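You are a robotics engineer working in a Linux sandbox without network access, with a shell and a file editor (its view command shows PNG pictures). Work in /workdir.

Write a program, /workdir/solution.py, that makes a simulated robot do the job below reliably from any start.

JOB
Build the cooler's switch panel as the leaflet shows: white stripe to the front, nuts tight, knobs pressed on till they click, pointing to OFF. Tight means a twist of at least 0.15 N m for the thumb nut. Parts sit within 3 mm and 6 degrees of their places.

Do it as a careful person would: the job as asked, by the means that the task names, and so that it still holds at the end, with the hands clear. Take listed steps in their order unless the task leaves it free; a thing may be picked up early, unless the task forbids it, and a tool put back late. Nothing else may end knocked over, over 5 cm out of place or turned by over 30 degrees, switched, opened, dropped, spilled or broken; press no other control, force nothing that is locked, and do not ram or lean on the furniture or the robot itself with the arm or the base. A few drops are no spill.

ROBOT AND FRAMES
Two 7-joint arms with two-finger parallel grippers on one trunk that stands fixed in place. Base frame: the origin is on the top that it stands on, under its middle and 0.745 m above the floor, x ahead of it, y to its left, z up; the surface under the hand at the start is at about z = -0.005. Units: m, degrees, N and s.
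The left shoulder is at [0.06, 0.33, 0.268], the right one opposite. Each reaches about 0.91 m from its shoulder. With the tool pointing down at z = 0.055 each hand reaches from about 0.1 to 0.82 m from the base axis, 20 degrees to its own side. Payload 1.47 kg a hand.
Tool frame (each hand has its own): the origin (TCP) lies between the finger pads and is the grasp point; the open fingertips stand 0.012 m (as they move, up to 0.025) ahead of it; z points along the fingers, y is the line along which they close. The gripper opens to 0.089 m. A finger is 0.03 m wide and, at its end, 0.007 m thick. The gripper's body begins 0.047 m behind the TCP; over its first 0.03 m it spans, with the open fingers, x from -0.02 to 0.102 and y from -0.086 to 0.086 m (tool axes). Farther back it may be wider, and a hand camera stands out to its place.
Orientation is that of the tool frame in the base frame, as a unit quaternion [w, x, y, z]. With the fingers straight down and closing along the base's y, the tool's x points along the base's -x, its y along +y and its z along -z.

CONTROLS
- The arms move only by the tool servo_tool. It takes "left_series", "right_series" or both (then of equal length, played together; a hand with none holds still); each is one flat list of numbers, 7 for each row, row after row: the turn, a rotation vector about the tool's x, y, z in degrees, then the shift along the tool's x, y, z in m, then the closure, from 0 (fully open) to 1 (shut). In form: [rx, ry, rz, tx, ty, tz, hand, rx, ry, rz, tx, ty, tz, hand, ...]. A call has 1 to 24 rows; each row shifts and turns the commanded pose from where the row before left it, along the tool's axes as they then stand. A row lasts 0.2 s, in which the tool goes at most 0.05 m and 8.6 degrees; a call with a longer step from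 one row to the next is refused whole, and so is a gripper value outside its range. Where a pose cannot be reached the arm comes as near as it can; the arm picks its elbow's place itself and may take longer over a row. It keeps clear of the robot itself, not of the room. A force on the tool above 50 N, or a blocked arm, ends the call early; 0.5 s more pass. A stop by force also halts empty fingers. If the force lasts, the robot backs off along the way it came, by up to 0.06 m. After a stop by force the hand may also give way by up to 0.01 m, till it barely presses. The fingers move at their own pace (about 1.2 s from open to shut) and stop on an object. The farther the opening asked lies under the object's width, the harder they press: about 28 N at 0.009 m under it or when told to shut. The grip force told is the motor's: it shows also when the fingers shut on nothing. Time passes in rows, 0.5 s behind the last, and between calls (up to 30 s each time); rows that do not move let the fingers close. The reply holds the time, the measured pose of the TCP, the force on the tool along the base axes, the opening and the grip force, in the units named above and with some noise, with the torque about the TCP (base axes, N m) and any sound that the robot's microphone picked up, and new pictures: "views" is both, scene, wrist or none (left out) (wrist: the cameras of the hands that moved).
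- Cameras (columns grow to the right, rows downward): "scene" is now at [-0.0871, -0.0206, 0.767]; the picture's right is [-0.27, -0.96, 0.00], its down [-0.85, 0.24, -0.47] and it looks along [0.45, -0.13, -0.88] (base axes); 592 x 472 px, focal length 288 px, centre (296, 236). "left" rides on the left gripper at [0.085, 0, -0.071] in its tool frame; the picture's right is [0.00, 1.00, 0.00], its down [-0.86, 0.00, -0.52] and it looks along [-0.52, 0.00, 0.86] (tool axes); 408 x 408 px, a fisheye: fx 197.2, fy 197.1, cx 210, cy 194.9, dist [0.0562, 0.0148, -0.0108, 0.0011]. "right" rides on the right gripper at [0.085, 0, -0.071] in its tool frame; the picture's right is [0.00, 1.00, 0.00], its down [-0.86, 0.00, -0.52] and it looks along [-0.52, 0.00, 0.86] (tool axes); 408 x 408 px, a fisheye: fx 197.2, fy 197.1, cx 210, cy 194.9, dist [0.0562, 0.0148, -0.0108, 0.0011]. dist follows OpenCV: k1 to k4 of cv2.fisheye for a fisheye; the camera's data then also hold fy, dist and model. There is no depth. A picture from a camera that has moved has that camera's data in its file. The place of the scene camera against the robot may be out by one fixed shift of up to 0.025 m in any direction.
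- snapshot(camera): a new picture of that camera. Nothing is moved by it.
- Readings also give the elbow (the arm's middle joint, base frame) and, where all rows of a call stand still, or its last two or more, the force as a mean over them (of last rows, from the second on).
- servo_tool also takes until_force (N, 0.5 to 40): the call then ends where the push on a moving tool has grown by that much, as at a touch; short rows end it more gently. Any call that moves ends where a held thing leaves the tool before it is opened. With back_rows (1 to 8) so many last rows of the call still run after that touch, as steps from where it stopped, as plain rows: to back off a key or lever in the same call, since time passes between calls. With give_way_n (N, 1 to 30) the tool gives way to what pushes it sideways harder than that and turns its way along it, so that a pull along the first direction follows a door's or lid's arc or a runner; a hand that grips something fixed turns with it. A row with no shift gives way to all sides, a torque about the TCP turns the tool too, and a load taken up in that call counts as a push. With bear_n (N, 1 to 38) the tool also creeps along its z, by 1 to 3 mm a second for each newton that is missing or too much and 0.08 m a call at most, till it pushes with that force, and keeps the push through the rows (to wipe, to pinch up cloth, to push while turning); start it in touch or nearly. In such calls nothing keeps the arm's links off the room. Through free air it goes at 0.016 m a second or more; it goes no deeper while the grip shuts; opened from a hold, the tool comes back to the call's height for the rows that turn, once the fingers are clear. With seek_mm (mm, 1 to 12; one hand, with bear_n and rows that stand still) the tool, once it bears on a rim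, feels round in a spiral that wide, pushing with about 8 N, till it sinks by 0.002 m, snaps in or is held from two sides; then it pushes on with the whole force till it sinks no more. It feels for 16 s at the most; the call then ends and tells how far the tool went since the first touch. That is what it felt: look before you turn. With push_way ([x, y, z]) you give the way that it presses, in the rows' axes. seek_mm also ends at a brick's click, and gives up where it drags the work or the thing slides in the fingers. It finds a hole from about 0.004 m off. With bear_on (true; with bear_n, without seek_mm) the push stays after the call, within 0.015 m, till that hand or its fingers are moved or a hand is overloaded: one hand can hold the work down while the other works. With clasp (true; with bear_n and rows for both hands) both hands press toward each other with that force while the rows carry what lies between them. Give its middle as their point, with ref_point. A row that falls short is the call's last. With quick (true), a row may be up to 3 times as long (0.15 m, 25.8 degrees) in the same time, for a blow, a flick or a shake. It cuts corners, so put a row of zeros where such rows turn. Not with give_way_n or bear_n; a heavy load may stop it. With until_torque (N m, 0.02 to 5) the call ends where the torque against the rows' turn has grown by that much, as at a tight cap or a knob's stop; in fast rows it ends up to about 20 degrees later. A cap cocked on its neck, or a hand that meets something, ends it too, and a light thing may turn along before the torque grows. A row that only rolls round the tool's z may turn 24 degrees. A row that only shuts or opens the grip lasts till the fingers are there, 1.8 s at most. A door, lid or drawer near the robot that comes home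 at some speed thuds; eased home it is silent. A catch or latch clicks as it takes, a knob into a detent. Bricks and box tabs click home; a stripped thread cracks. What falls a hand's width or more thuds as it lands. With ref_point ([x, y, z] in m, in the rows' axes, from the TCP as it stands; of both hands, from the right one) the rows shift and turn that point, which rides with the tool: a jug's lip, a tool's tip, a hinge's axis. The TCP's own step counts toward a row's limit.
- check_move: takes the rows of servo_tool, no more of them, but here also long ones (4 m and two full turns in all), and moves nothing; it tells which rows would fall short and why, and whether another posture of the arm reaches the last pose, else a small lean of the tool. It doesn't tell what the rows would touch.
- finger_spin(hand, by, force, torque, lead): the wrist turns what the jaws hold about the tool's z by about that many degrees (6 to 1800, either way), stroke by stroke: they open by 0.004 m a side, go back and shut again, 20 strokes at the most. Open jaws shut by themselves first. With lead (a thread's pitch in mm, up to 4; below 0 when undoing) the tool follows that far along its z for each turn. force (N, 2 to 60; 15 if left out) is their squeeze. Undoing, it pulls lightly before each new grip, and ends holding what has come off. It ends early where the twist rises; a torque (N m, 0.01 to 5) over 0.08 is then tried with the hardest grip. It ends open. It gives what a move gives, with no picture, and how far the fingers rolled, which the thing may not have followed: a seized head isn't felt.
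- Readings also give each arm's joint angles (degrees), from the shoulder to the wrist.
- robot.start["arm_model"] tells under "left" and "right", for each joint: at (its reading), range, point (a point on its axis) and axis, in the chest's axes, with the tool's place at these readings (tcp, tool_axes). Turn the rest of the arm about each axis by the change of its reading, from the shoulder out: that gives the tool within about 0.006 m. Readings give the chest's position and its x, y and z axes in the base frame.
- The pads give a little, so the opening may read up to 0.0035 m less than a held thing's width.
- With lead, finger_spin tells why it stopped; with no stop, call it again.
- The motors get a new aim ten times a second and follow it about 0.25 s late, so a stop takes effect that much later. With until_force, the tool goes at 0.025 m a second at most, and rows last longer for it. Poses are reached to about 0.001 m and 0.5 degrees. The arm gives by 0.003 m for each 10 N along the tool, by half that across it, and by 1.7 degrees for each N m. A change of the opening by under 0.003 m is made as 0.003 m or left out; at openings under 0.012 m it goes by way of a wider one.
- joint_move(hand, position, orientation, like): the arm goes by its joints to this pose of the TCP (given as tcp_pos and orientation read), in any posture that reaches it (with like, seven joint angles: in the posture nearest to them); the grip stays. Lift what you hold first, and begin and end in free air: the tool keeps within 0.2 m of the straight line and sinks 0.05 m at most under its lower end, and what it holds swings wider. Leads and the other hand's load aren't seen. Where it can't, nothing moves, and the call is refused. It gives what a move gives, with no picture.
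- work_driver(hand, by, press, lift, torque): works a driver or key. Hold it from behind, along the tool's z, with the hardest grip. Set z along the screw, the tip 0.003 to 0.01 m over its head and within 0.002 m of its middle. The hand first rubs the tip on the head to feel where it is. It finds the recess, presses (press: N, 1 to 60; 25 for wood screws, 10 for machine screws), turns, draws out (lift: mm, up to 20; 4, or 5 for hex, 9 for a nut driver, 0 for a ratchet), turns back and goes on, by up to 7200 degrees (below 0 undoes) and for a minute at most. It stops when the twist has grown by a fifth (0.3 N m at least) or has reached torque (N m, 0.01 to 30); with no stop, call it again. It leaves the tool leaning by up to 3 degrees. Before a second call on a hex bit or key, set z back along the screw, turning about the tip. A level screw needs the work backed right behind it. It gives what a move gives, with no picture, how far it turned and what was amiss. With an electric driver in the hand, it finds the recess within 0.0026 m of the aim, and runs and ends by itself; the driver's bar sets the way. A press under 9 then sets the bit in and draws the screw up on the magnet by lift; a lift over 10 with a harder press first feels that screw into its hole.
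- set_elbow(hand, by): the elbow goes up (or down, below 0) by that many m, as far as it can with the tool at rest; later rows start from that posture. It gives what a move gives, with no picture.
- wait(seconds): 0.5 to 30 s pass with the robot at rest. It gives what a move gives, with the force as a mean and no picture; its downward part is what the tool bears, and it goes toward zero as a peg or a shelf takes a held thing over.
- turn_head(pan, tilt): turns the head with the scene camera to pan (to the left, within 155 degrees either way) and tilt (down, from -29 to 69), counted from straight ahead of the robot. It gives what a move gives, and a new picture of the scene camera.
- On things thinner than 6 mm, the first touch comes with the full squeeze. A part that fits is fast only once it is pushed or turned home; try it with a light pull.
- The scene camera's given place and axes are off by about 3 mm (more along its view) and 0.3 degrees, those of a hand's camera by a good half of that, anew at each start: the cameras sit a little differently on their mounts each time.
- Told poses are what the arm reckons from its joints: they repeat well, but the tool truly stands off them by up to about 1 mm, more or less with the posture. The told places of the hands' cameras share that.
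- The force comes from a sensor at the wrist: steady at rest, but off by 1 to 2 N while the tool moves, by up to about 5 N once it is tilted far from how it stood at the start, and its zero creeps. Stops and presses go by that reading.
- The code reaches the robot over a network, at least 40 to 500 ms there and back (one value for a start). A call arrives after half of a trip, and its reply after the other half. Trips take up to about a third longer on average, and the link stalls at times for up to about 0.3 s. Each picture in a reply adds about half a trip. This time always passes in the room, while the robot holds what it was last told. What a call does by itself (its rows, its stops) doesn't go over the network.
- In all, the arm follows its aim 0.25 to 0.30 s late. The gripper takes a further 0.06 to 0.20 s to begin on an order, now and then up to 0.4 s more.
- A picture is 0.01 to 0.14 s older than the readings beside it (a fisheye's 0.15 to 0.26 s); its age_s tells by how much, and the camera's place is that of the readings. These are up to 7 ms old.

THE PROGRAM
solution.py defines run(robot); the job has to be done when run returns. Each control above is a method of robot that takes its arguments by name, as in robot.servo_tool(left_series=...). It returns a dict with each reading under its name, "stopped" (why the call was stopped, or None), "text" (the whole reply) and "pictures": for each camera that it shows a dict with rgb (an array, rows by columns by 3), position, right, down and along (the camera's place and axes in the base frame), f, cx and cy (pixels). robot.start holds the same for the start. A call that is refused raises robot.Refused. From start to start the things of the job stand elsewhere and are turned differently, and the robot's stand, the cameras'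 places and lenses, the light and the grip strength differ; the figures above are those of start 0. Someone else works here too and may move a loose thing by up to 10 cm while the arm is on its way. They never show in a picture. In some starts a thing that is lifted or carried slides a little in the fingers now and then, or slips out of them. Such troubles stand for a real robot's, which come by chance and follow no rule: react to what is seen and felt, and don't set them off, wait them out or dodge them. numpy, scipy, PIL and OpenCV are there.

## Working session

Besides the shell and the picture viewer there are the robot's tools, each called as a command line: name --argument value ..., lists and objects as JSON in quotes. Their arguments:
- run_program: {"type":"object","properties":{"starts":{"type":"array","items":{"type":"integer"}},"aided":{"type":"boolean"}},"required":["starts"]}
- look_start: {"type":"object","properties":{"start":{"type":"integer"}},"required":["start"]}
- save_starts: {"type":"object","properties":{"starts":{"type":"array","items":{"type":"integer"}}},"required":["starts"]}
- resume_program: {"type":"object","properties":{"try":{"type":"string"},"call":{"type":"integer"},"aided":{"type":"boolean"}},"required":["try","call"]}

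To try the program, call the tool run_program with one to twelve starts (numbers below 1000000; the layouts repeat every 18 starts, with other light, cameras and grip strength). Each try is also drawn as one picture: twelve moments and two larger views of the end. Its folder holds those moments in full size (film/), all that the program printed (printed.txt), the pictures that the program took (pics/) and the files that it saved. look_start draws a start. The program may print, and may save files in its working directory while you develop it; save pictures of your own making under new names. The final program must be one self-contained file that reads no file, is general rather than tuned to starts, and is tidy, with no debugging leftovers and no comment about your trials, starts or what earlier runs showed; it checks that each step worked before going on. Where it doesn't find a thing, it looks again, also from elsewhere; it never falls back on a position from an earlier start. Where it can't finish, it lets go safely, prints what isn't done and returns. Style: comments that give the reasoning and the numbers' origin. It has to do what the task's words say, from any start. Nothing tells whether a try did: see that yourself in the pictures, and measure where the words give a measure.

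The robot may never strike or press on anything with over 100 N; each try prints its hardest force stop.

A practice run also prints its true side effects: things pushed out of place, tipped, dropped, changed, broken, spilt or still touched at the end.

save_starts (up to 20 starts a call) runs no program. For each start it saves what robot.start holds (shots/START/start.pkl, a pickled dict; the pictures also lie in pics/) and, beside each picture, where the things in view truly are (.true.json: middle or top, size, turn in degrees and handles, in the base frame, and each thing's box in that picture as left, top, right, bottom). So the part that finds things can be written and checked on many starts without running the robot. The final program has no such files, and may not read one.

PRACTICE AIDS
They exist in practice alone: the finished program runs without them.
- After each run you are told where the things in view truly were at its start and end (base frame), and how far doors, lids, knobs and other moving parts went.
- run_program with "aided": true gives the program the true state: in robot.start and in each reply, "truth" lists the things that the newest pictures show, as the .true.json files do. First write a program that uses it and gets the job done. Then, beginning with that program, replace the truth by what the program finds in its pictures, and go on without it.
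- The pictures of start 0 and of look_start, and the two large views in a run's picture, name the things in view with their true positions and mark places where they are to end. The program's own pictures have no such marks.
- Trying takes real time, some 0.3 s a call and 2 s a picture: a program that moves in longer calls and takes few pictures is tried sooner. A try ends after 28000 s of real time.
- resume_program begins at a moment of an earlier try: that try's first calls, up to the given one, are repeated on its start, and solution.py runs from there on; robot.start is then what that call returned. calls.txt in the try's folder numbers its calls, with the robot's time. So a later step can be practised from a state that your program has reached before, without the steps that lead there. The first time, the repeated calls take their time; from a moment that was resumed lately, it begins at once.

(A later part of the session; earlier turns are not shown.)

```bash
cd /workdir && cat src/d_vision.py src/e_body.py
```

```text
# ----------------------------------------------------------------------------
# Pictures
# ----------------------------------------------------------------------------

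def camera_of(picture):
    axes = np.c_[picture['right'], picture['down'], picture['along']]
    return pose(picture['position'], Rotation.from_matrix(axes).as_matrix())


def sample(image, uv):
    uv = np.asarray(uv, np.float32)
    return cv2.remap(image, uv[..., 0], uv[..., 1], cv2.INTER_CUBIC, borderMode=cv2.BORDER_REPLICATE)


class View:
    """One picture, with its camera's pose and with what stood in its way at the time."""

    def __init__(self, picture, told, arm, screens=(), neighbours=(), centres=np.zeros((0, 3)), radii=np.zeros(0)):
        self.picture, self.told, self.arm = picture, told, arm
        self.screens, self.neighbours, self.centres, self.radii = screens, neighbours, centres, radii
        self._rgb = None

    @property
    def rgb(self):
        if self._rgb is None:
            self._rgb = cv2.GaussianBlur(np.asarray(self.picture['rgb'], np.float32), (0, 0), 0.6)
        return self._rgb

    @property
    def camera(self):
        return self.told @ self.arm.lens_error if self.arm else self.told

    @property
    def eye(self):
        return self.camera[:3, 3]

    def pixels(self, local):
        """Pixels of points that are given in the camera's own frame."""
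        p = self.picture
        radius = norm(local[..., :2]) + 1e-12
        if p.get('model') == 'fisheye':
            angle = np.minimum(np.arctan2(radius, local[..., 2]), 1.5)
            scale = angle * np.polyval([*p['dist'][::-1], 1], angle ** 2) / radius
        else:
            scale = 1 / np.maximum(local[..., 2], 1e-3)
        # The told centre counts from the first pixel's corner, OpenCV from its middle.
        return local[..., :2] * scale[..., None] * [p['f'], p.get('fy', p['f'])] + [p['cx'] - 0.5, p['cy'] - 0.5]

    def project(self, points):
        return self.pixels(apply(inverse(self.camera), points))

    def around(self, subject):
        """The low things that may stand before or behind a shape, the subject."""
        return [thing for thing in self.neighbours
                if subject not in (None, STUD, SHAFT, thing.shape) and thing.pose is not None]

    def backdrop(self, points, subject):
        """The colour labels along the rays through some points, if the subject were not there."""
        labels, nearest = np.zeros(len(points), int), np.full(len(points), np.inf)
        for thing in self.around(subject):
            label, share = thing.cast(self.eye, points)
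            labels, nearest = np.where(share < nearest, label, labels), np.minimum(share, nearest)
        return labels

    def shows(self, points, subject=None, grow=1.5 * MM):
        """Whether points, which may be those of a subject, are in plain view."""
        uv, eye = self.project(points), self.eye
        size = np.array(np.shape(self.picture['rgb'])[1::-1])
        ok = ((uv > 4) & (uv < size - 5)).all(-1)
        if self.arm:
            # The fisheye's corners are black and the gripper fills its lowest quarter.
            ok &= (norm(uv - size / 2) < 205) & (uv[..., 1] < self.picture['cy'] + 100)
        for screen in (*self.screens, *self.around(subject)):
            if screen.pose is not None and screen.shape is not subject:
                ok[ok] = screen.cast(eye, points[ok], grow)[1] >= 1
        rays, balls = points[ok] - eye, self.centres - eye
        along = np.clip(unit(rays) @ balls.T, 0, None)
        ok[ok] = ~((norm(balls) ** 2 - along ** 2 < (self.radii + grow) ** 2) & (along < norm(rays)[:, None])).any(1)
        return ok

    def bench_colour(self, point, subject):
        """The usual colour of the bare bench within 0.1 m of a point."""
        around = point + np.mgrid[-0.1:0.1:14j, -0.1:0.1:14j, 0:1].reshape(3, -1).T
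        shown = self.shows(around, subject) & (self.backdrop(around, subject) == 0)
        rgb = sample(self.rgb, self.project(around)[None])[0]
        return np.maximum(np.median(rgb[shown] if shown.any() else rgb, 0), 1)


# ----------------------------------------------------------------------------
# Finding: pictures are laid together into a chart of the bench from above
# ----------------------------------------------------------------------------

def tint(rgb, bench):
    """Colours against the bench's, as lightness and two hues.  Shade only changes the first."""
    r, g, b = np.moveaxis(np.log((np.maximum(rgb, 0) / bench + 0.2) / 1.2), -1, 0)
    return np.stack([(r + g + b) / 3, r - g, (r + g) / 2 - b], -1).astype(np.float32)


TINTS = tint(PALETTE, PALETTE[0])


def blurred(image, width):
    return cv2.GaussianBlur(np.asarray(image, np.float32), (0, 0), width)


class Chart:
    """A level slice through the things on the bench, in which all views agree on them."""
    CELL = 3 * MM

    def __init__(self, views, height, centre=(0.3, 0.0), span=(0.66, 1.08)):
        rows, columns = (2 * np.array(span) / (4 * self.CELL)).astype(int)
        self.corner = np.array([centre[0] - span[0], centre[1] - span[1], height])
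        size = (4 * columns, 4 * rows)
        coarse = self.points(np.stack(np.mgrid[:rows, :columns], -1) * 4 + 1.5)
        total, self.weight = np.zeros((*size[::-1], 3), np.float32), np.full(size[::-1], 1e-9, np.float32)
        for view in views:
            shown = view.shows(coarse.reshape(-1, 3), grow=8 * MM).reshape(rows, columns)
            if shown.sum() < 30:
                continue
            sharpness = shown * (view.picture['f'] * (view.eye[2] - height) / norm(coarse - view.eye) ** 2) ** 2
            rgb = sample(view.rgb, cv2.resize(view.project(coarse), size))
            tints = tint(rgb, cv2.resize(self.bench_colour(rgb[2::4, 2::4], sharpness), size))
            weight = cv2.resize(sharpness, size, interpolation=cv2.INTER_NEAREST)
            total += tints * weight[..., None]
            self.weight += weight
        self.tints = total / self.weight[..., None]

    @staticmethod
    def bench_colour(rgb, weight):
        """The bare bench's colour all over one view: the commonest colour, with its soft shadows."""
        logs = np.log(np.maximum(rgb, 0) + 10)

        def like(colour):
            off = logs - colour
            return (np.abs(off.mean(-1)) < 0.25) & (np.ptp(off, axis=-1) < 0.09) & (weight > 0)

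        seen = logs[weight > 0]
        bare = max((like(c) for c in seen[::len(seen) // 25]), key=lambda mask: weight[mask].sum())
        usual = np.median(rgb[bare], 0)
        bare = like(np.log(usual + 10))[..., None] * np.ones(3)
        return (blurred(rgb * bare, 2.5) + 0.01 * usual) / (blurred(bare, 2.5) + 0.01) + 1e-3

    def points(self, cells):
        return self.corner + np.insert(np.asarray(cells, float), 2, 0, -1) * self.CELL

    def read(self, layer, points):
        cells = np.rint((points - self.corner)[..., :2] / self.CELL).astype(int)
        cells = np.clip(cells, 0, np.array(self.weight.shape) - 1)
        return layer[cells[..., 0], cells[..., 1]]

    def likeness(self, shape, yaw=0.0, rim=3):
        """For each cell, how like the shape with a rim of bare bench it looks there (1 at best)."""
        n = int(norm(np.maximum(-shape.low, shape.high)[:2]) / self.CELL) + rim + 1
        grid = (self.points(np.stack(np.mgrid[-n:n + 1, -n:n + 1], -1)) - self.corner) @ turn(2, yaw)
        inside = ((grid >= shape.low) & (grid <= shape.high)).all(-1)
        label = np.zeros(inside.shape, int)
        label[inside] = shape.cast(20 * UP, grid[inside])[0]
        window = cv2.dilate(np.float32(label > 0), cv2.getStructuringElement(cv2.MORPH_ELLIPSE, (2 * rim + 1,) * 2))
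        window = (window / window.sum())[..., None]
        pattern = blurred(TINTS[label], 0.8)
        mean = (pattern * window).sum((0, 1))

        def slide(image, kernel):
            return sum(cv2.filter2D(image[..., c], -1, kernel[..., c], borderType=cv2.BORDER_CONSTANT)
                       for c in range(kernel.shape[-1]))

        # Lin's concordance: 0 on any plain surface, and 1 only where the colours themselves agree.
        shared, plain = slide(self.tints, window * pattern), slide(self.tints, window * mean)
        power = slide((self.tints ** 2).sum(-1, keepdims=True), window) + (window * pattern ** 2).sum()
        return 2 * (shared - plain) / (power - 2 * plain)

    def find(self, shape, yaws, where=True, rim=3):
        """The likeness and the pose of a shape where it fits best."""
        found = []
        for yaw in yaws:
            _, best, _, cell = cv2.minMaxLoc(self.likeness(shape, yaw, rim) * where)
            found.append((best, pose(self.points(cell[::-1]), yaw=yaw)))
        return max(found, key=first)


# ----------------------------------------------------------------------------
# Measuring: fit a shape's outline to the edges in one or more pictures
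# ----------------------------------------------------------------------------

def borders(view, shape, at):
    """Outline points where one colour meets another: points, pixels, normals, both labels."""
    eye = apply(inverse(at), view.eye)
    points, tangents = shape.outline(eye)
    pixel = norm(points - eye)[:, None] / view.picture['f']
    across = unit(np.cross(tangents, points - eye)) * pixel
    # Both colours have to be over a pixel wide, or blur would merge two edges.
    probes = np.concatenate([points + s * across for s in (-1.2, -0.1, 0.1, 1.2)])
    label = shape.lit(eye, probes, at[2, :3])[0]
    label[label == 0] = view.backdrop(apply(at, probes[label == 0]), shape)
    label = label.reshape(4, -1)
    keep = (label[0] == label[1]) & (label[1] != label[2]) & (label[2] == label[3])
    keep &= (label != LABELS.index('any')).all(0)
    keep[keep] = view.shows(apply(at, points[keep]), shape)
    points, tangents, across = points[keep], tangents[keep], across[keep]
    uv, ahead, beside = view.project(apply(at, np.array([points, points + tangents * 1e-4, points + across])))
    normal = unit(ahead - uv)[:, ::-1] * [1, -1]
    normal *= np.sign(((beside - uv) * normal).sum(1))[:, None]
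    return points, uv, normal, label[1, keep], label[2, keep]


def contrast(step, before, after):
    """How strongly colour steps (points x samples x 3) go the way their labels promise."""
    promised = PALETTE[after] - PALETTE[before]
    signed = np.einsum('nkc,nc->nk', step, unit(promised))
    # Between like colours the light decides which side is brighter.
    return np.where(norm(promised)[:, None] > 60, signed, np.abs(step.sum(-1)) / np.sqrt(3))


def match(view, shape, at, reach):
    """Seeks each border point's edge within reach pixels: points, normals, pixels, weights."""
    points, uv, normal, before, after = borders(view, shape, at)
    if not len(points):
        return points, normal, uv, np.zeros(0)
    offsets = np.arange(-reach - 1, reach + 1.01, 0.5)
    profile = sample(view.rgb, uv[:, None] + offsets[:, None] * normal[:, None])
    slope = contrast(profile[:, 2:] - profile[:, :-2], before, after)
    left, mid, right = slope[:, :-2], slope[:, 1:-1], slope[:, 2:]
    peak = (mid >= left) & (mid > right) & (mid > 0)
    best = (peak * mid * np.exp(-(offsets[2:-2] / reach) ** 2)).argmax(1)
    left, mid, right, peak = (a[np.arange(len(best)), best] for a in (left, mid, right, peak))
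    found = offsets[2:-2][best] + peak * 0.25 * (left - right) / np.minimum(left - 2 * mid + right, -1e-6)
    # Grain gives slopes of about 3 grey levels a pixel.
    weight = peak * np.clip((mid - 3) / 9, 0, 1)
    return points, normal, uv + found[:, None] * normal, weight


def misfit(view, matched, at, camera=None):
    points, normal, found, _ = matched
    local = apply(inverse(view.camera if camera is None else camera) @ at, points)
    return ((view.pixels(local) - found) * normal).sum(1)


def solve(residual, weight, spread, width):
    """One robust Gauss-Newton step; spread is each unknown's prior scatter (0 keeps it fixed)."""
    spread = np.asarray(spread, float)
    x, free = np.zeros(len(spread)), np.flatnonzero(spread)
    r0 = residual(x)
    slope = np.stack([(residual(1e-5 * np.eye(len(x))[i]) - r0) / 1e-5 for i in free], 1)
    for _ in range(5):
        weighted = slope.T * weight / (1 + ((r0 + slope @ x[free]) / width) ** 2) ** 2
        x[free] = -np.linalg.solve(weighted @ slope + np.diag(spread[free] ** -2), weighted @ r0)
    return x


ON_BENCH = (0.01, 0.01, 0, 0, 0, 0.3)
LEVEL = (0.01, 0.01, 0.01, 0, 0, 0.3)
FREE = (0.01, 0.01, 0.01, 0.2, 0.2, 0.2)


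def refine(views, shape, at, spread=ON_BENCH, reaches=(5, 3, 2, 2)):
    """The pose near at that fits best, and the share of the outline that is found there."""
    quality = 0.0
    for reach in reaches:
        matched = [match(v, shape, at, reach) for v in views]
        weight = np.concatenate([m[3] for m in matched])
        if weight.sum() < 6:
            return at, 0.0

        def residual(x):
            return np.concatenate([misfit(v, m, nudged(at, x)) for v, m in zip(views, matched)])

        x = solve(residual, weight, spread, reach / 2)
        quality = np.mean(np.sqrt(weight) * (np.abs(residual(x)) < 0.9))
        at = nudged(at, x)
    return at, quality


def find_leaflet(views, chassis):
    """The leaflet's pose: the place behind the chassis where its outline lies on the most edges."""
    u = np.linspace(0.04, 0.96, 12)[:, None]
    corners = np.array([[x, 0, z] for x, z in ((-0.21, 0), (0.21, 0), (0.21, LEAFLET.high[2]), (-0.21, LEAFLET.high[2]))])
    rim = np.concatenate([a + u * (b - a) for a, b in zip(corners, np.roll(corners, -1, 0))])
    inward = np.repeat([UP, [-1, 0, 0], -UP, [1, 0, 0]], len(u), 0) * 8 * MM
    places = apply(chassis, np.mgrid[-0.25:0.25:0.01, 0.1:0.34:0.01, 0:1].reshape(3, -1).T)
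    found = []
    for yaw in yaw_of(chassis) + np.arange(-18, 18.1, 3):
        frame = pose(yaw=yaw) @ LEAFLET_LEAN
        score = 0
        for view in views:
            inner, outer = (sample(view.rgb, view.project(places[:, None] + apply(frame, rim + s * inward))) for s in (1, -1))
            # The median along each side leaves out a hand that hangs before it.
            step = np.median(np.log((np.abs(inner) + 20) / (np.abs(outer) + 20)).reshape(len(places), 4, -1, 3), 2)
            score = score + np.minimum(norm(step), 0.25).sum(1)
        found += [(score[i], shifted(frame, places[i])) for i in np.argsort(-score)[:3]]
    found.sort(key=lambda f: -f[0])
    return max((refine(views, LEAFLET_FACE, at, reaches=(6, 4, 3, 2)) for _, at in found[:6]), key=lambda f: f[1])


def calibrate(views, arms, shape, at):
    """Finds how each hand camera really sits on its mount, and with that where the thing is.

    Views of the thing from all sides tell how a camera is turned, its own fingers tell where it is.
    """
    own = [View(dict(arm.picture, rgb=np.mean([v.picture['rgb'] for v in views if v.arm is arm], 0)), arm.mount, arm)
           for arm in arms]
    for reach in (8, 5, 3, 2, 1.5):
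        near = [match(v, PADS, np.eye(4), reach) for v in own]
        far = [match(v, shape, at, min(reach, 3)) for v in views]

        def residual(x):
            lens = {arm: nudged(arm.lens_error, step) for arm, step in zip(arms, x[6:].reshape(-1, 6))}
            places = [np.eye(4)] * len(own) + [nudged(at, x[:6])] * len(views)
            return np.concatenate([misfit(v, m, p, v.told @ lens[v.arm]) for v, m, p in zip(own + views, near + far, places)])

        weight = np.concatenate([3 * m[3] for m in near] + [m[3] for m in far])
        x = solve(residual, weight, LEVEL + (0.002, 0.002, 0.002, 0.003, 0.003, 0.003) * len(arms), reach / 2)
        at = nudged(at, x[:6])
        for arm, step in zip(arms, x[6:].reshape(-1, 6)):
            arm.lens_error = nudged(arm.lens_error, step)
    note('lens', *[np.r_[a.lens_error[:3, 3] * 1000, cv2.Rodrigues(a.lens_error[:3, :3])[0].ravel() * 57.3].round(2) for a in arms], at)  #D
    return at


def sketch(view, shape, at, points):
    """What rays through some points would meet of a shape on the bare bench: labels, places, tints."""
    eye, back = view.eye, inverse(at)
    label, share = shape.lit(apply(back, eye), apply(back, points), at[2, :3])
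    bare = label == 0
    floor = apply(at, shape.rims()[0])[:, 2].min() + 2 * MM
    share[bare] = (eye[2] - floor) / np.maximum(eye[2] - points[bare, 2], MM)
    ends, tints = eye + (points - eye) * share[:, None], TINTS[label]
    # A thing shades the bench around its foot.
    tints[bare, 0] = -0.25 * np.exp(-shape.distance(apply(back, ends[bare])) / 0.012)
    return label, ends, tints


def aim(views, shape, poses, span):
    """Shifts each of some poses at one place to where it explains the colours best: gains, poses."""
    cell, inner = shape.size / 12, 18
    outer = inner + int(span / cell) + 1
    steps = np.stack(np.mgrid[-outer:outer + 1, -outer:outer + 1, 0:1], -1)[:, :, 0] * cell
    grid = apply(poses[0], shape.middle) + steps
    core = grid[outer - inner:outer + inner + 1, outer - inner:outer + inner + 1]
    gains = np.zeros((len(poses), *[2 * (outer - inner) + 1] * 2))
    for view in views:
        seen = tint(sample(view.rgb, view.project(grid)), view.bench_colour(grid[outer, outer], shape))
        behind = TINTS[view.backdrop(grid.reshape(-1, 3), shape)].reshape(grid.shape)
        # The gain is the drop in squared error.  Gloss and blur leave the colours at about 0.7 of their strength.
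        layers = np.dstack([2 * seen, np.full(grid.shape[:2], -0.7), ((0.7 * behind - 2 * seen) * behind).sum(-1)])
        layers *= view.shows(grid.reshape(-1, 3), shape).reshape(*grid.shape[:2], 1)
        for gain, at in zip(gains, poses):
            label, _, tints = sketch(view, shape, at, core.reshape(-1, 3))
            patterns = np.c_[tints, (tints ** 2).sum(1), label > 0].reshape(*core.shape[:2], 5)
            gain += sum(cv2.matchTemplate(np.float32(layers[..., k]), np.float32(patterns[..., k]), cv2.TM_CCORR)
                        for k in range(5))
    shifts = steps[inner:-inner, inner:-inner].reshape(-1, 3)
    return gains.max((1, 2)), [shifted(at, shifts[gain.argmax()]) for gain, at in zip(gains, poses)]


def colours_about(view, shape, at, points):
    """Labels, promised tints, the backdrop's tints and seen colours along rays through points of a shape's frame."""
    label, ends, tints = sketch(view, shape, at, apply(at, points))
    shown, behind = view.shows(ends, shape), TINTS[view.backdrop(ends, shape)]
    return label[shown] % len(LABELS), tints[shown], behind[shown], sample(view.rgb, view.project(ends)[None])[0][shown]


def surroundings(shape):
    """Points scattered through the shape's box and 12 mm around it."""
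    rim = np.array([12, 12, 0]) * MM
    return np.random.default_rng(0).uniform(shape.low - rim, shape.high + rim, (500, 3))


def resemblance(views, shape, at):
    """How well the shape at a pose explains what the views show beyond the backdrop (1 at best)."""
    samples = []
    for view in views:
        label, promised, behind, rgb = colours_about(view, shape, at, surroundings(shape))
        bare = label == 0
        if min(bare.sum(), (~bare).sum()) > 8:
            seen = tint(rgb, view.bench_colour(apply(at, shape.middle), shape))
            seen, promised = seen - behind, promised - behind * ~bare[:, None]
            # The hand's own shadow darkens a thing and its surroundings alike.
            seen[:, 0] -= np.clip(np.median((seen - promised)[bare, 0]), -0.15, 0.15)
            samples.append((seen, promised, np.where(bare, 1 - bare.mean(), bare.mean())))
    if not samples:
        return 0.0
    a, b, w = map(np.concatenate, zip(*samples))
    plain = (w @ a) @ (w @ b) / w.sum()
    return 2 * (w @ (a * b).sum(1) - plain) / (w @ (a * a + b * b).sum(1) - 2 * plain)


def mark_evidence(views, shape, at, colour, otherwise):
    """Roughly how many pixels say that the shape's solids of one colour are where the pose puts them.

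    Pixels that show the colour that would be there otherwise count against; hidden ones don't count.
    """
    k, total = np.flatnonzero(shape.label == LABELS.index(colour)), 0.0
    spread = np.random.default_rng(0).uniform(-0.7, 0.7, (40, 1, 3))
    points = (shape.centre[k] + spread * shape.half[k]).reshape(-1, 3)
    plain = LABELS.index(otherwise)
    way = tint(PALETTE[shape.label[k[0]]], PALETTE[plain])
    for view in views:
        label, _, _, rgb = colours_about(view, shape, at, np.concatenate([points, surroundings(shape)]))
        if (label == plain).sum() > 10:
            found = tint(rgb[label == shape.label[k[0]]], np.maximum(np.median(rgb[label == plain], 0), 1))
            scale = view.picture['f'] / norm(view.eye - at[:3, 3]) * MM
            total += np.clip(found @ way / (way @ way) - 0.2, -0.2, 1).sum() * scale ** 2
    return total
# ----------------------------------------------------------------------------
# The robot's body: kinematics and a coat of balls for clearance
# ----------------------------------------------------------------------------

# Steps from joint to joint with all joints at zero, worked out from arm_model.
# The left arm is the right one's mirror image.
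SHOULDER = {'left': np.array([0.06, 0.33, 0.268]), 'right': np.array([0.06, -0.33, 0.268])}
SENSE = {'left': np.array([-1, 1, -1, 1, -1, 1, -1]), 'right': np.ones(7)}
STEPS = np.array([[0, 0, 0], [0, 0, 0], [0, 0, 293], [52.5, 0, 0], [-77.5, 0, 342.5], [0, 0, 0], [-76, 0, 97]]) * MM
TOOL_LENGTH = 0.1498
RANGES = np.array([[-175, 175], [-116, 118], [-175, 175], [-3, 181], [-175, 175], [-95, 178], [-175, 175]])

# Link (7 is the tool), centre and radius in mm, laid over pictures of the arms.
BALLS = np.array([
    (0, 0, 0, -255, 62), (0, 0, 0, -200, 48), (0, 0, 0, -150, 48), (0, 0, 0, -100, 50), (0, 0, 0, -50, 52),
    (0, 0, -15, 0, 55), (0, 0, 30, 0, 55),
    (1, 0, 70, 0, 54), (1, 0, 82, 60, 40), (1, 0, 72, 125, 50), (1, 0, 30, 135, 52), (1, 0, 0, 150, 52),
    (2, 0, 0, -80, 48), (2, 20, 0, -40, 50), (2, 52, 25, 0, 52), (2, 52, -25, 0, 50),
    (3, 0, -62, 0, 46), (3, -35, -70, 55, 36), (3, -75, -58, 115, 44), (3, -77, 0, 108, 50),
    (4, 0, 0, -175, 46), (4, 0, 0, -125, 46), (4, 0, -48, -70, 38), (4, 0, -55, 0, 40),
    (5, 0, 0, 0, 45), (5, -76, 0, -22, 46), (5, -76, 0, 15, 44), (5, -76, 0, 55, 42),
    (7, 0, 0, -145, 42), (7, 0, 0, -110, 42), (7, -38, 0, -97, 24), (7, 0, 30, -70, 24), (7, 0, -30, -70, 24),
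    (7, 90, 0, -86, 23), (7, 58, 0, -108, 14),
])
HAND = BALLS[BALLS[:, 0] == 7]
PILLAR = Shape(cyl('white', 64, 0, 22), cyl('white', 48, 0, 260), box('white', -105, 0, -28, 28, 15, 50))
FOOTPLATE = Shape(box('slate', -88, 78, -67, 67, -15, 0))
MAST = Shape(cyl('grey', 54, -15, 48), cyl('black', 44, 48, 85), box('black', -70, 68, -23, 23, 85, 104),
             cyl('black', 36, 88, 114, x=-78))
POLE = Shape(box('black', -16, 16, -16, 16, 0, 660), box('black', -100, 120, -110, 110, 640, 800))
POLE_POSE = pose([0, 0, 0.1], turn(1, -14))


def finger_balls(gap):
    """Rows like those of BALLS for the fingertips' corners, the fingers and the knuckles."""
    g, tip = gap / 2 / MM, fingertip(gap) / MM
    half = [(x, g + y, tip, 0) for x in (-15, -7.5, 0, 7.5, 15) for y in (0, 7)]
    half += [(x, g + 6, tip - z, 6) for x in (-10, 0, 10) for z in (24, 36)] + [(0, g * 0.6 + 36, -48, 22)]
    return np.array([(7, x, s * y, z, radius) for x, y, z, radius in half for s in (1, -1)])


def link_frames(side, joints):
    """Origins (..., 8, 3) and axes (..., 8, 3, 3) of the seven links and the tool."""
    joints = np.asarray(joints) * SENSE[side]
    origin, axes, origins, frames = SHOULDER[side], np.eye(3), [], []
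    for i in range(7):
        origin = origin + axes @ STEPS[i]
        axes = axes @ turn(2 - i % 2, joints[..., i])
        origins.append(np.broadcast_to(origin, axes.shape[:-1]))
        frames.append(axes)
    origins.append(origin + axes[..., 2] * TOOL_LENGTH)
    frames.append(axes * [-1, -1, 1])
    return np.stack(origins, -2), np.stack(frames, -3)


def tool_at(side, joints):
    origins, frames = link_frames(side, joints)
    return pose(origins[7], frames[7])


def ball_centres(side, joints, balls=BALLS):
    origins, frames = link_frames(side, joints)
    link, local = balls[:, 0].astype(int), balls[:, 1:4] * MM
    local[link < 7, 1] *= SENSE[side][0]
    return origins[..., link, :] + np.einsum('...nij,nj->...ni', frames[..., link, :, :], local)


def postures(side, tool, rolls=np.arange(-168, 169, 4.0)):
    """All joint sets that give a tool pose, solved exactly for a row of last-joint angles."""
    axes6 = (tool[:3, :3] * [-1, -1, 1]) @ turn(2, -rolls)
    wrist = tool[:3, 3] - tool[:3, 2] * TOOL_LENGTH - axes6 @ STEPS[6] - SHOULDER[side]
    upper, fore = STEPS[2] + STEPS[3], STEPS[4]

    def slope(v):
        return np.degrees(np.arctan2(v[..., 0], v[..., 2]))

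    found = []
    with np.errstate(invalid='ignore'):
        cos = (norm(wrist) ** 2 - norm(upper) ** 2 - norm(fore) ** 2) / (2 * norm(upper) * norm(fore))
        q4 = np.degrees(np.arccos(cos)) + slope(upper) - slope(fore)
        in4, in6 = turn(1, -q4) @ upper + fore, np.einsum('nji,nj->ni', axes6, wrist)
        bend = np.degrees(np.arcsin(-in6[:, 1] / in4[:, 0]))
        for q5 in (bend, 180 - bend):
            q6 = slope(np.einsum('nij,nj->ni', turn(2, -q5), in4)) - slope(in6)
            m = axes6 @ turn(1, -q6) @ turn(2, -q5) @ turn(1, -q4)
            for s in (1, -1):
                q1, q3 = np.degrees(np.arctan2([s * m[:, 1, 2], s * m[:, 2, 1]], [s * m[:, 0, 2], -s * m[:, 2, 0]]))
                found.append(np.c_[q1, s * np.degrees(np.arccos(m[:, 2, 2])), q3, q4, q5, q6, rolls])
        joints = wrap(np.concatenate(found))
    return joints[slack(joints) > 6] * SENSE[side]


def slack(joints):
    """Degrees left to the nearest joint's end."""
    return np.minimum(joints - RANGES[:, 0], RANGES[:, 1] - joints).min(-1)


def flipped(joints):
    """Whether the wrist is turned over, which brings the hand 0.15 m nearer to its pillar."""
    return joints[..., 5] < 0


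def self_gap(centres):
    """Room between an arm's forearm and hand on one side and its pillar and upper arm on the other."""
    near, far = BALLS[:, 0] <= 1, BALLS[:, 0] >= 4
    between = norm(centres[..., near, None, :] - centres[..., None, far, :])
    return (between - (BALLS[near, 4, None] + BALLS[far, 4]) * MM).min((-1, -2))


def downward(yaw, pitch=0.0):
    """Tool axes with the fingers down, the camera behind them, leaning ahead by pitch."""
    return turn(2, yaw) @ turn(1, -pitch) @ np.diag([-1.0, 1, -1])
```

```bash
cd /workdir && cat src/f_arm.py src/g_survey.py
```

```text
# ----------------------------------------------------------------------------
# The room and the arms.  The robot's own controls don't see the room, so every
# posture and every way is checked here first.
# ----------------------------------------------------------------------------

class Room:
    """What is known of the surroundings."""

    def __init__(self, robot):
        self.height = -0.005  # The bench top as told, until the cameras have measured it.
        feet = [pose(at * [1, 1, 0]) for at in SHOULDER.values()]
        self.body = [*(Thing('pillar', PILLAR, at) for at in feet), Thing('mast', MAST, pose()), Thing('pole', POLE, POLE_POSE)]
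        self.footplates = [Thing('footplate', FOOTPLATE, at) for at in feet]  # Parts may stand over their edges.
        self.wall, self.leaflet = Thing('wall', WALL), Thing('leaflet', LEAFLET)
        self.chassis, self.parts = Thing('chassis', CHASSIS_IN_JIG), all_parts()
        self.doing, self.mishaps = None, []  # The grasp of this step, and of each that went wrong.
        self.heard = ''  # The sounds since the last part was brought to its seat.
        self.arms = [Arm(robot, self, side) for side in SHOULDER]

    def things(self, but=None):
        """All that lies or stands on the bench."""
        return [t for t in (self.leaflet, self.chassis, *self.parts) if t.pose is not None and t is not but]

    def gaps(self, centres, radii, but=None):
        """The room that a set of balls has to spare, with one column for each obstacle."""
        # Big balls are links, whose place the servo may shift; the fingertips go where they are told.
        margin = np.where(radii > 0.03, 0.02, np.where(radii > 0.01, 0.005, 0.001))
        columns = [centres[..., 2] - self.height - radii - margin]
        columns += [t.gap(centres, radii + margin) for t in self.things(but)]
        # The robot's own guard halts a hand 10 to 25 mm from a pillar and up to 8 mm from the pole.
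        columns += [t.gap(centres, radii + {PILLAR: 0.013, POLE: 0.01, MAST: 0.007}[t.shape]) for t in self.body]
        if self.wall.pose is not None:
            columns.append(self.wall.gap(centres, radii + 0.03))
        return np.stack(columns, -1).min(-2)

    def view(self, picture, arm=None, joints=None):
        """The view of a picture just taken or, with joints, of one that arm could take from there."""
        screens = self.body + [t for t in self.things() if t is self.leaflet]
        neighbours = [self.chassis, *self.parts, *self.footplates, *self.body[:3]]
        centres, radii, told = [], [], camera_of(picture)
        for a in self.arms:
            at = joints if a is arm and joints is not None else a.joints
            balls = BALLS[BALLS[:, 0] < 5] if a is arm else BALLS
            centres.append(ball_centres(a.side, at, balls))
            radii.append(balls[:, 4] * MM)
            screens.append(Thing('fingers', finger_shape(a.gap), a.tool if at is a.joints else tool_at(a.side, at)))
            if a.load:
                screens.append(Thing(a.load.name, a.load.shape, a.load.pose))
                neighbours.remove(a.load)
        if joints is not None:
            told = tool_at(arm.side, joints) @ arm.mount
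        return View(picture, told, arm, screens, neighbours, np.concatenate(centres), np.concatenate(radii))


def rows_between(start, target, step):
    """Servo rows, without the closure, along the straight line between two poses."""
    twist = Rotation.from_matrix(start[:3, :3].T @ target[:3, :3]).as_rotvec()
    way = start[:3, :3].T @ (target[:3, 3] - start[:3, 3])
    count = int(np.ceil(max(norm(way) / step, np.degrees(norm(twist)) / 8, 0.5)))
    return [[*np.degrees(twist / count), *Rotation.from_rotvec(-twist * i / count).apply(way / count)]
            for i in range(count)]


STILL = [0.0] * 6
OPEN = 0.089
# How far a degree of each joint moves the hand, against a degree of the first.
WEIGHTS = np.array([1, 1, 0.8, 0.8, 0.6, 0.6, 0.35])
# Joints two to six of a waiting arm: the hand 0.58 m high, out of the other's way; the
# whole arm under the shelf; the hand 0.19 m from its pillar, which lets it pass the mast.
DRAWN_UP, DUCKED, FOLDED = (-22, 0, 75, 0, 127), (-25, 0, 130, 0, 75), (-58, 0, 144, 0, 94)


class Arm:
    def __init__(self, robot, room, side):
        self.robot, self.room, self.side = robot, room, side
        self.read(robot.start)
        self.closure = 0.0
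        self.picture = robot.start['pictures'][side]
        self.mount = inverse(self.tool) @ camera_of(self.picture)
        self.lens_error = np.eye(4)
        self.load, self.in_hand, self.grasp = None, None, None
        self.column = Thing('waiting arm', Shape(cyl('white', 84, 200, 850)), pose(SHOULDER[side] * [1, 1, 0]))
        self.random = np.random.default_rng(0)

    @property
    def other(self):
        return next(a for a in self.room.arms if a is not self)

    def read(self, reply):
        w, x, y, z = reply[self.side + '_orientation']
        self.tool = pose(reply[self.side + '_tcp_pos'], Rotation.from_quat([x, y, z, w]).as_matrix())
        self.joints = np.array(reply[self.side + '_joint angles'])
        self.force = np.array(reply[self.side + '_wrist_force'])
        self.twist = reply[self.side + '_torque'][2]
        self.gap = reply[self.side + '_finger_gap']

    def call(self, control, **arguments):
        try:
            reply = getattr(self.robot, control)(**arguments)
        except self.robot.Refused as refusal:
            raise NoWay(f'the {self.side} arm refuses a move: {refusal}') from refusal
        self.room.heard += reply.get('heard') or ''
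        for arm in self.room.arms:
            arm.read(reply)
        for arm in self.room.arms:
            part = arm.load
            if part:
                part.pose = arm.tool @ arm.in_hand
                if 'left the tool' in reply['text'] or arm.gap < arm.grasp.hold.width - 4 * MM:
                    arm.load, part.dropped = None, True
                    part.lose()
                    raise Slip(f'the {part.name} slipped out of the fingers')
        return reply

    def series(self, rows):
        return {self.side + '_series': [float(v) for row in rows for v in (*row, self.closure)]}

    def servo(self, rows, **options):
        """Plays rows.  A stop is trouble unless the call asked for it."""
        for i in range(0, len(rows), 24):
            reply = self.call('servo_tool', **self.series(rows[i:i + 24]), **options)
            if reply['stopped']:
                if 'asked' not in reply['stopped'] and 'seek_mm' not in options:
                    raise Trouble(reply['stopped'])
                break
        return reply

    def can_slide(self, target):
        rows = rows_between(self.tool, target, 0.03)
        text = self.robot.check_move(**self.series(rows))['text']  #D
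        if 'fall short' in text: note('SHORT', self.joints.round(), text[-260:].replace('\n', ' '))  #D
        return 'fall short' not in text  #D
        return 'fall short' not in self.robot.check_move(**self.series(rows))['text']

    def slide(self, target, step=0.02, **options):
        """A straight move.  It is checked first: after falling short, the arm would be off in all later rows."""
        if not self.can_slide(target):
            raise NoWay(f'the {self.side} hand does not reach far enough')
        return self.servo(rows_between(self.tool, target, step), **options)

    def settle(self, target, tolerance=0.25 * MM):
        """Brings the tool over target more finely than one move does.

        The joints stick through steps under a millimetre, so each correction goes by
        way of a point 5 mm higher and a little aside, which sets them all sliding alike.
        """
        outward = unit((target[:3, 3] - SHOULDER[self.side]) * [1, 1, 0])
        detour = nudged(target, [*(5 * UP + 2 * np.cross(UP, outward)) * MM, 0, 0, 0.02])
        start = self.tool
        for _ in range(5):
            self.servo(rows_between(start, detour, 0.02) + rows_between(detour, target, 0.003))
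            if norm((self.tool - target)[:2, 3]) < tolerance:
                break
            # Part of what is left is chance, and would come back reversed if all of it were corrected.
            start = shifted(self.tool, 0.4 * (target - self.tool)[:3, 3])

    def shift(self, by, step=0.02, **options):
        return self.servo(rows_between(self.tool, shifted(self.tool, by), step), **options)

    def roll(self, degrees, step=24, **options):
        count = int(abs(degrees) / step) + 1
        return self.servo([[0, 0, degrees / count, 0, 0, 0]] * count, **options)

    def grip(self, gap):
        self.closure = float(np.clip(1 - gap / OPEN, 0, 1))
        self.servo([STILL])

    def look(self, target=None):
        """A picture from the hand, here or at target.  It lags by a quarter second, hence the rows of rest."""
        rows = [STILL] if target is None else rows_between(self.tool, target, 0.02) + [STILL] * 2
        return self.room.view(self.servo(rows, views='wrist')['pictures'][self.side], self)

    def study(self, point):
        """Views of a point from here and from as nearly straight over it as there is room.

        From straight over, errors of height and shaded sides don't shift what is seen.
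        """
        here, views = self.tool, [self.look()]
        for share in (1, 0.5):
            over = shifted(here, share * (point - views[0].eye) * [1, 1, 0])
            if self.slid_posture(self.joints, over, self.gap) is not None and self.can_slide(over):
                views.append(self.look(over))
                self.shift((here - self.tool)[:3, 3])
                break
        return views

    def spare(self, joints, gap, work=None):
        """The room to spare in each of some postures, with one column for each obstacle.

        The part that is worked on counts neither as an obstacle nor as a load.
        """
        balls = [BALLS[9:], finger_balls(gap)]
        if self.load and not work:
            points = self.load.shape.rims()[0]
            balls.append([(7, *p, 2) for p in apply(self.in_hand, points[::len(points) // 60 + 1]) / MM])
        balls = np.concatenate(balls)
        centres, radii = ball_centres(self.side, joints, balls), balls[:, 4] * MM
        gaps = self.room.gaps(centres, radii, work or self.load)
        # The robot's own guard sets in where the balls are 16 to 22 mm apart.
        return np.c_[gaps, self.other.column.gap(centres, radii).min(-1), self_gap(ball_centres(self.side, joints)) - 0.02]

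    def between(self, joints, others):
        """The least room between this arm in each of some postures and the other in any of its."""
        balls = BALLS[5:]  # The pillars stand still, and count as part of the room.
        theirs = ball_centres(self.other.side, np.atleast_2d(others), balls)
        radii = (balls[:, 4:] + np.tile(balls[:, 4], len(theirs))) * MM
        return np.array([(cdist(centres, theirs.reshape(-1, 3)) - radii).min()
                         for centres in ball_centres(self.side, np.atleast_2d(joints), balls)])

    def plain_postures(self, count, heights, pitches=(0,)):
        """Random postures with the whole arm in one upright plane."""
        found = []
        while len(found) < count:
            place = SHOULDER[self.side] * [1, 1, 0] + [self.random.uniform(0.2, 0.55), 0, self.random.uniform(*heights)]
            joints = postures(self.side, pose(place, downward(180, self.random.choice(pitches))), np.zeros(1))
            for q in np.repeat(joints[np.abs(joints[:, 4]) < 1][:1], 4, 0):
                q[[0, 6]] = self.random.uniform(-160, 160, 2)
                found.append(q)
        return np.array(found)

    def swings(self, bend, roll, step):
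        """One bend of the arm, swung all round by its first joint."""
        return np.array([[q, *bend, roll] for q in self.joints[0] + np.arange(-300, 301, step) if abs(q) < 165])

    def nearest_posture(self, tool, like):
        joints = postures(self.side, tool, np.clip(like[6] * SENSE[self.side][6] + np.arange(-30, 30.1), -168, 168))
        return joints[np.abs(joints - like).sum(1).argmin()] if len(joints) else None

    def slid_posture(self, start, tool, gap, work=None):
        """The posture in which a short straight move from start ends, or None if it is not clear and smooth."""
        joints = self.nearest_posture(tool, start)
        if joints is None or np.abs(joints - start).max() > 45:
            return None
        return joints if self.spare(np.linspace(start, joints, 4)[1:], gap, work).min() >= 0 else None

    def route(self, goal, barred):
        """Postures that lead to goal by straight, clear joint moves (a lazily checked road map)."""
        def spare(joints):
            apart_by = self.between(joints, self.other.joints) - 0.05
            # Loose parts are 40 mm tall at most, and may have been moved since they were seen.
            aloft = link_frames(self.side, joints)[0][:, 7, 2] - self.room.height - 0.09
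            return np.c_[self.spare(joints, self.gap), apart_by, aloft]

        def clear(a, b):
            way = np.linspace(a, b, int(np.abs((b - a) * WEIGHTS).max() / 3) + 3)
            gaps, (tips, axes) = spare(way), (links[:, 7] for links in link_frames(self.side, way))
            # joint_move takes a way of its own if the straight one swings 0.2 m wide or sinks 0.05 m.
            direct = cdist(tips, np.linspace(tips[0], tips[-1], 20)).min(1).max() < 0.16
            direct &= tips[:, 2].min() > min(tips[0, 2], tips[-1, 2]) - 0.035
            # It refuses to tip a load by 35 degrees on the way.
            leans = np.degrees(np.arccos(np.clip(-axes[:, 2, 2], -1, 1)))
            direct &= not self.load or leans.max() < max(leans[0], leans[-1]) + 20
            return direct and (gaps >= np.minimum(np.minimum(gaps[0], gaps[-1]) - 0.003, 0.015)).all()

        if self.between(goal, self.other.joints)[0] < 0.015:
            raise NoWay('the arms are in each other\'s way')
        ends = np.array([self.joints, goal])
        raised = [self.nearest_posture(shifted(tool_at(self.side, q), lift * UP + aside), q)
                  for q in ends for lift in (0.03, 0.1, 0.22) for aside in (0, *0.11 * HEXAGON)]
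        plain = self.plain_postures(200, (0.12, 0.5))
        plain[::2, 6] = ends[self.random.integers(2, size=len(plain[::2])), 6]
        stops = np.vstack([*(q for q in raised if q is not None), plain, np.linspace(*ends, 5)[1:-1],
                           self.swings(DRAWN_UP, goal[6], 30), *(self.swings(FOLDED, roll, 30) for roll in (-100, 100))])
        nodes = np.concatenate([ends, stops[spare(stops).min(1) > 0.01]])
        # Low ways are preferred, since a part may slip out of the fingers.
        heights = link_frames(self.side, nodes)[0][:, 7, 2]
        cost = cdist(nodes * WEIGHTS, nodes * WEIGHTS) + 20 + 100 * (heights + heights[:, None])
        for a, b in barred:
            cost[np.ix_(norm(nodes - a) < 10, norm(nodes - b) < 10)] = 0
        passed = np.zeros(cost.shape, bool)
        for attempt in range(400):
            # As long moves keep failing, chains of short ones are favoured, which thread narrow passages.
            before, path = dijkstra(cost ** min(1 + attempt // 40, 4), indices=0, return_predecessors=True)[1], [1]
            if before[1] < 0:
                break
            while path[0]:
                path.insert(0, before[path[0]])
            for a, b in zip(path, path[1:]):
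                passed[a, b] = passed[a, b] or clear(nodes[a], nodes[b])
                if not passed[a, b]:
                    cost[a, b] = cost[b, a] = 0
                    break
            else:
                short = [0]
                while short[-1] != 1:
                    a = short[-1]
                    short.append(next(b for b in path[::-1] if passed[a, b] or cost[a, b] and clear(nodes[a], nodes[b])))
                return nodes[short[1:]]
        raise NoWay(f'the {self.side} arm has no clear way')

    def follow(self, goal, tolerance=0.5):
        """Moves through free air into the posture goal, while the other arm stays put."""
        barred = []
        for _ in range(4):
            if np.abs(goal - self.joints).max() < tolerance:
                return
            for joints in self.route(goal, barred):
                tool = tool_at(self.side, joints)
                x, y, z, w = Rotation.from_matrix(tool[:3, :3]).as_quat().tolist()
                try:
                    reply = self.call('joint_move', hand=self.side, position=tool[:3, 3].tolist(),
                                      orientation=[w, x, y, z], like=joints.tolist())
                except NoWay:
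                    note('refused', self.side, self.joints, joints)  #D
                    barred.append((self.joints, joints))
                    break
                note('move', self.side, tool[:3, 3], joints.round(), 'off', np.abs(joints - self.joints).max())  #D
                if reply['stopped']:
                    raise Trouble(reply['stopped'])
            else:
                return
        raise NoWay(f'the {self.side} arm refuses the move')

    def travel(self, goal):
        """Moves into the posture goal.  Only one arm is out at a time: the other draws up first."""
        self.other.withdraw(np.linspace(self.joints, goal, 6))
        self.follow(goal)

    def withdraw(self, others):
        """Goes to wait, swung as little as will keep clear of some postures of the other arm."""
        joints = np.concatenate([self.swings(bend, self.joints[6], 15) for bend in (DRAWN_UP, DUCKED, FOLDED)])
        joints = joints[self.spare(joints, self.gap).min(1) > 0.005]
        price = np.abs(joints[:, 0] - self.joints[0]) + joints[:, 3]
        price -= 4000 * np.minimum(self.between(joints, others[[0, -1]]), 0.08) + 2000 * self.between(joints, others).clip(0, 0.08)
        for choice in joints[np.argsort(price)[:8]]:
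            with suppress(NoWay):
                return self.follow(choice, 6)


# ----------------------------------------------------------------------------
# Getting to know the bench
# ----------------------------------------------------------------------------

def first_look(robot, room):
    """Finds the chassis and the leaflet roughly, before any arm moves."""
    picture = robot.start['pictures']['scene']
    for pan in (0, 35, -35, None):
        views = [room.view(picture)]
        chart = Chart(views, room.height + 0.008, (0.35, 0), (0.42, 0.72))
        # The robot faces the bench, so the chassis's back points more ahead than behind.
        yaw = yaw_of(chart.find(CHASSIS_IN_JIG, range(-180, 0, 5))[1])
        likeness, chassis = chart.find(CHASSIS_IN_JIG, yaw + np.arange(-3, 4))
        chassis[2, 3] = room.height
        leaflet, quality = find_leaflet(views, chassis)
        if likeness > 0.2 and quality > 0.45:
            room.chassis.pose, room.wall.pose, room.leaflet.pose = chassis, chassis, leaflet
            return
        if pan is not None:
            picture = robot.turn_head(pan=pan, tilt=62)['pictures']['scene']
    raise Trouble('the chassis and the leaflet are not to be seen')


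def sweep(room, spots, views, count, heights=(0.2, 0.34), sharpness=600):
    """Adds up to count hand views, each time the one that shows most of what is still poorly seen.

    Sharpness is in pixels a metre on the bench, summed over the views as squares.
    """
    def seen(view):
        scale = view.picture['f'] * (view.eye[2] - room.height) / norm(spots - view.eye) ** 2
        return np.minimum(view.shows(spots, grow=0.012) * (scale / sharpness) ** 2, 0.7)

    offers = []
    for arm in room.arms:
        joints = arm.plain_postures(240, heights, (0, -15, -25))
        offers += [(arm, q, seen(room.view(arm.picture, arm, q))) for q in joints[arm.spare(joints, arm.gap).min(1) > 0.03]]
    known = sum((seen(view) for view in views), np.zeros(len(spots)))
    for _ in range(count):
        gains = [np.sqrt(np.minimum(known + new, 1)).mean() - np.sqrt(np.minimum(known, 1)).mean() for *_, new in offers]
        # Past 80 degrees of its first joint an arm has to thread by the mast.
        effort = [1 + norm((q - arm.joints) * WEIGHTS) / 400 + (q[0] > 80) + (arm.tool[2, 3] > 0.5) for arm, q, _ in offers]
        best = np.argmax(np.divide(gains, effort))
        if gains[best] < 0.005:
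            break
        arm, joints, _ = offers.pop(best)
        try:
            arm.travel(joints)
        except NoWay:
            note('noway', arm.side, arm.joints.round(), joints.round())  #D
            continue
        views.append(arm.look())
        known += seen(views[-1])
        note('sweep', arm.side, gains[best], np.minimum(known, 1).mean())  #D
    return views


def on_bench(room, points, margin=0.015):
    """Whether points are over the bench, by a margin, and within a hand's reach."""
    reach = np.minimum(*[norm((points - at)[..., :2]) for at in SHOULDER.values()])
    return (BENCH.distance(apply(inverse(room.chassis.pose), points)) < -margin) & (reach < 0.85)


def bench_spots(room, centre, radius):
    """A grid over a round piece of the bench."""
    grid = np.mgrid[-1:1:25j, -1:1:25j, 0:1].reshape(3, -1).T
    spots = [*centre[:2], room.height + 0.015] + grid[norm(grid) <= 1] * radius
    return spots[on_bench(room, spots)]


def measure_bench(room, views):
    """Replaces the scene camera's rough places by those from the hands, which also give the height."""
    rough = room.chassis.pose
    chart = Chart(views, room.height + 0.008, rough[:2, 3], (0.24, 0.24))
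    chassis = chart.find(CHASSIS_IN_JIG, yaw_of(rough) + np.arange(-6, 6.1, 2))[1]
    chassis[2, 3] = room.height
    room.chassis.pose, quality = refine(views, CHASSIS_IN_JIG, chassis, LEVEL, (4, 3, 2, 2))
    note('chassis', room.chassis.pose, quality)  #D
    if quality < 0.4:
        raise Trouble('the hand cameras do not find the chassis')
    room.chassis.pose = calibrate(views, room.arms, room.chassis.shape, room.chassis.pose)
    room.chassis.shape, room.wall.pose, room.height = CHASSIS, room.chassis.pose, room.chassis.pose[2, 3]
    leaflet, room.leaflet.pose = shifted(room.leaflet.pose, (room.chassis.pose - rough)[:3, 3]), None
    room.leaflet.pose = refine(views, LEAFLET_FACE, leaflet, reaches=(8, 5, 3, 2))[0]
    note('leaflet', room.leaflet.pose, apart(leaflet, room.leaflet.pose))  #D
```

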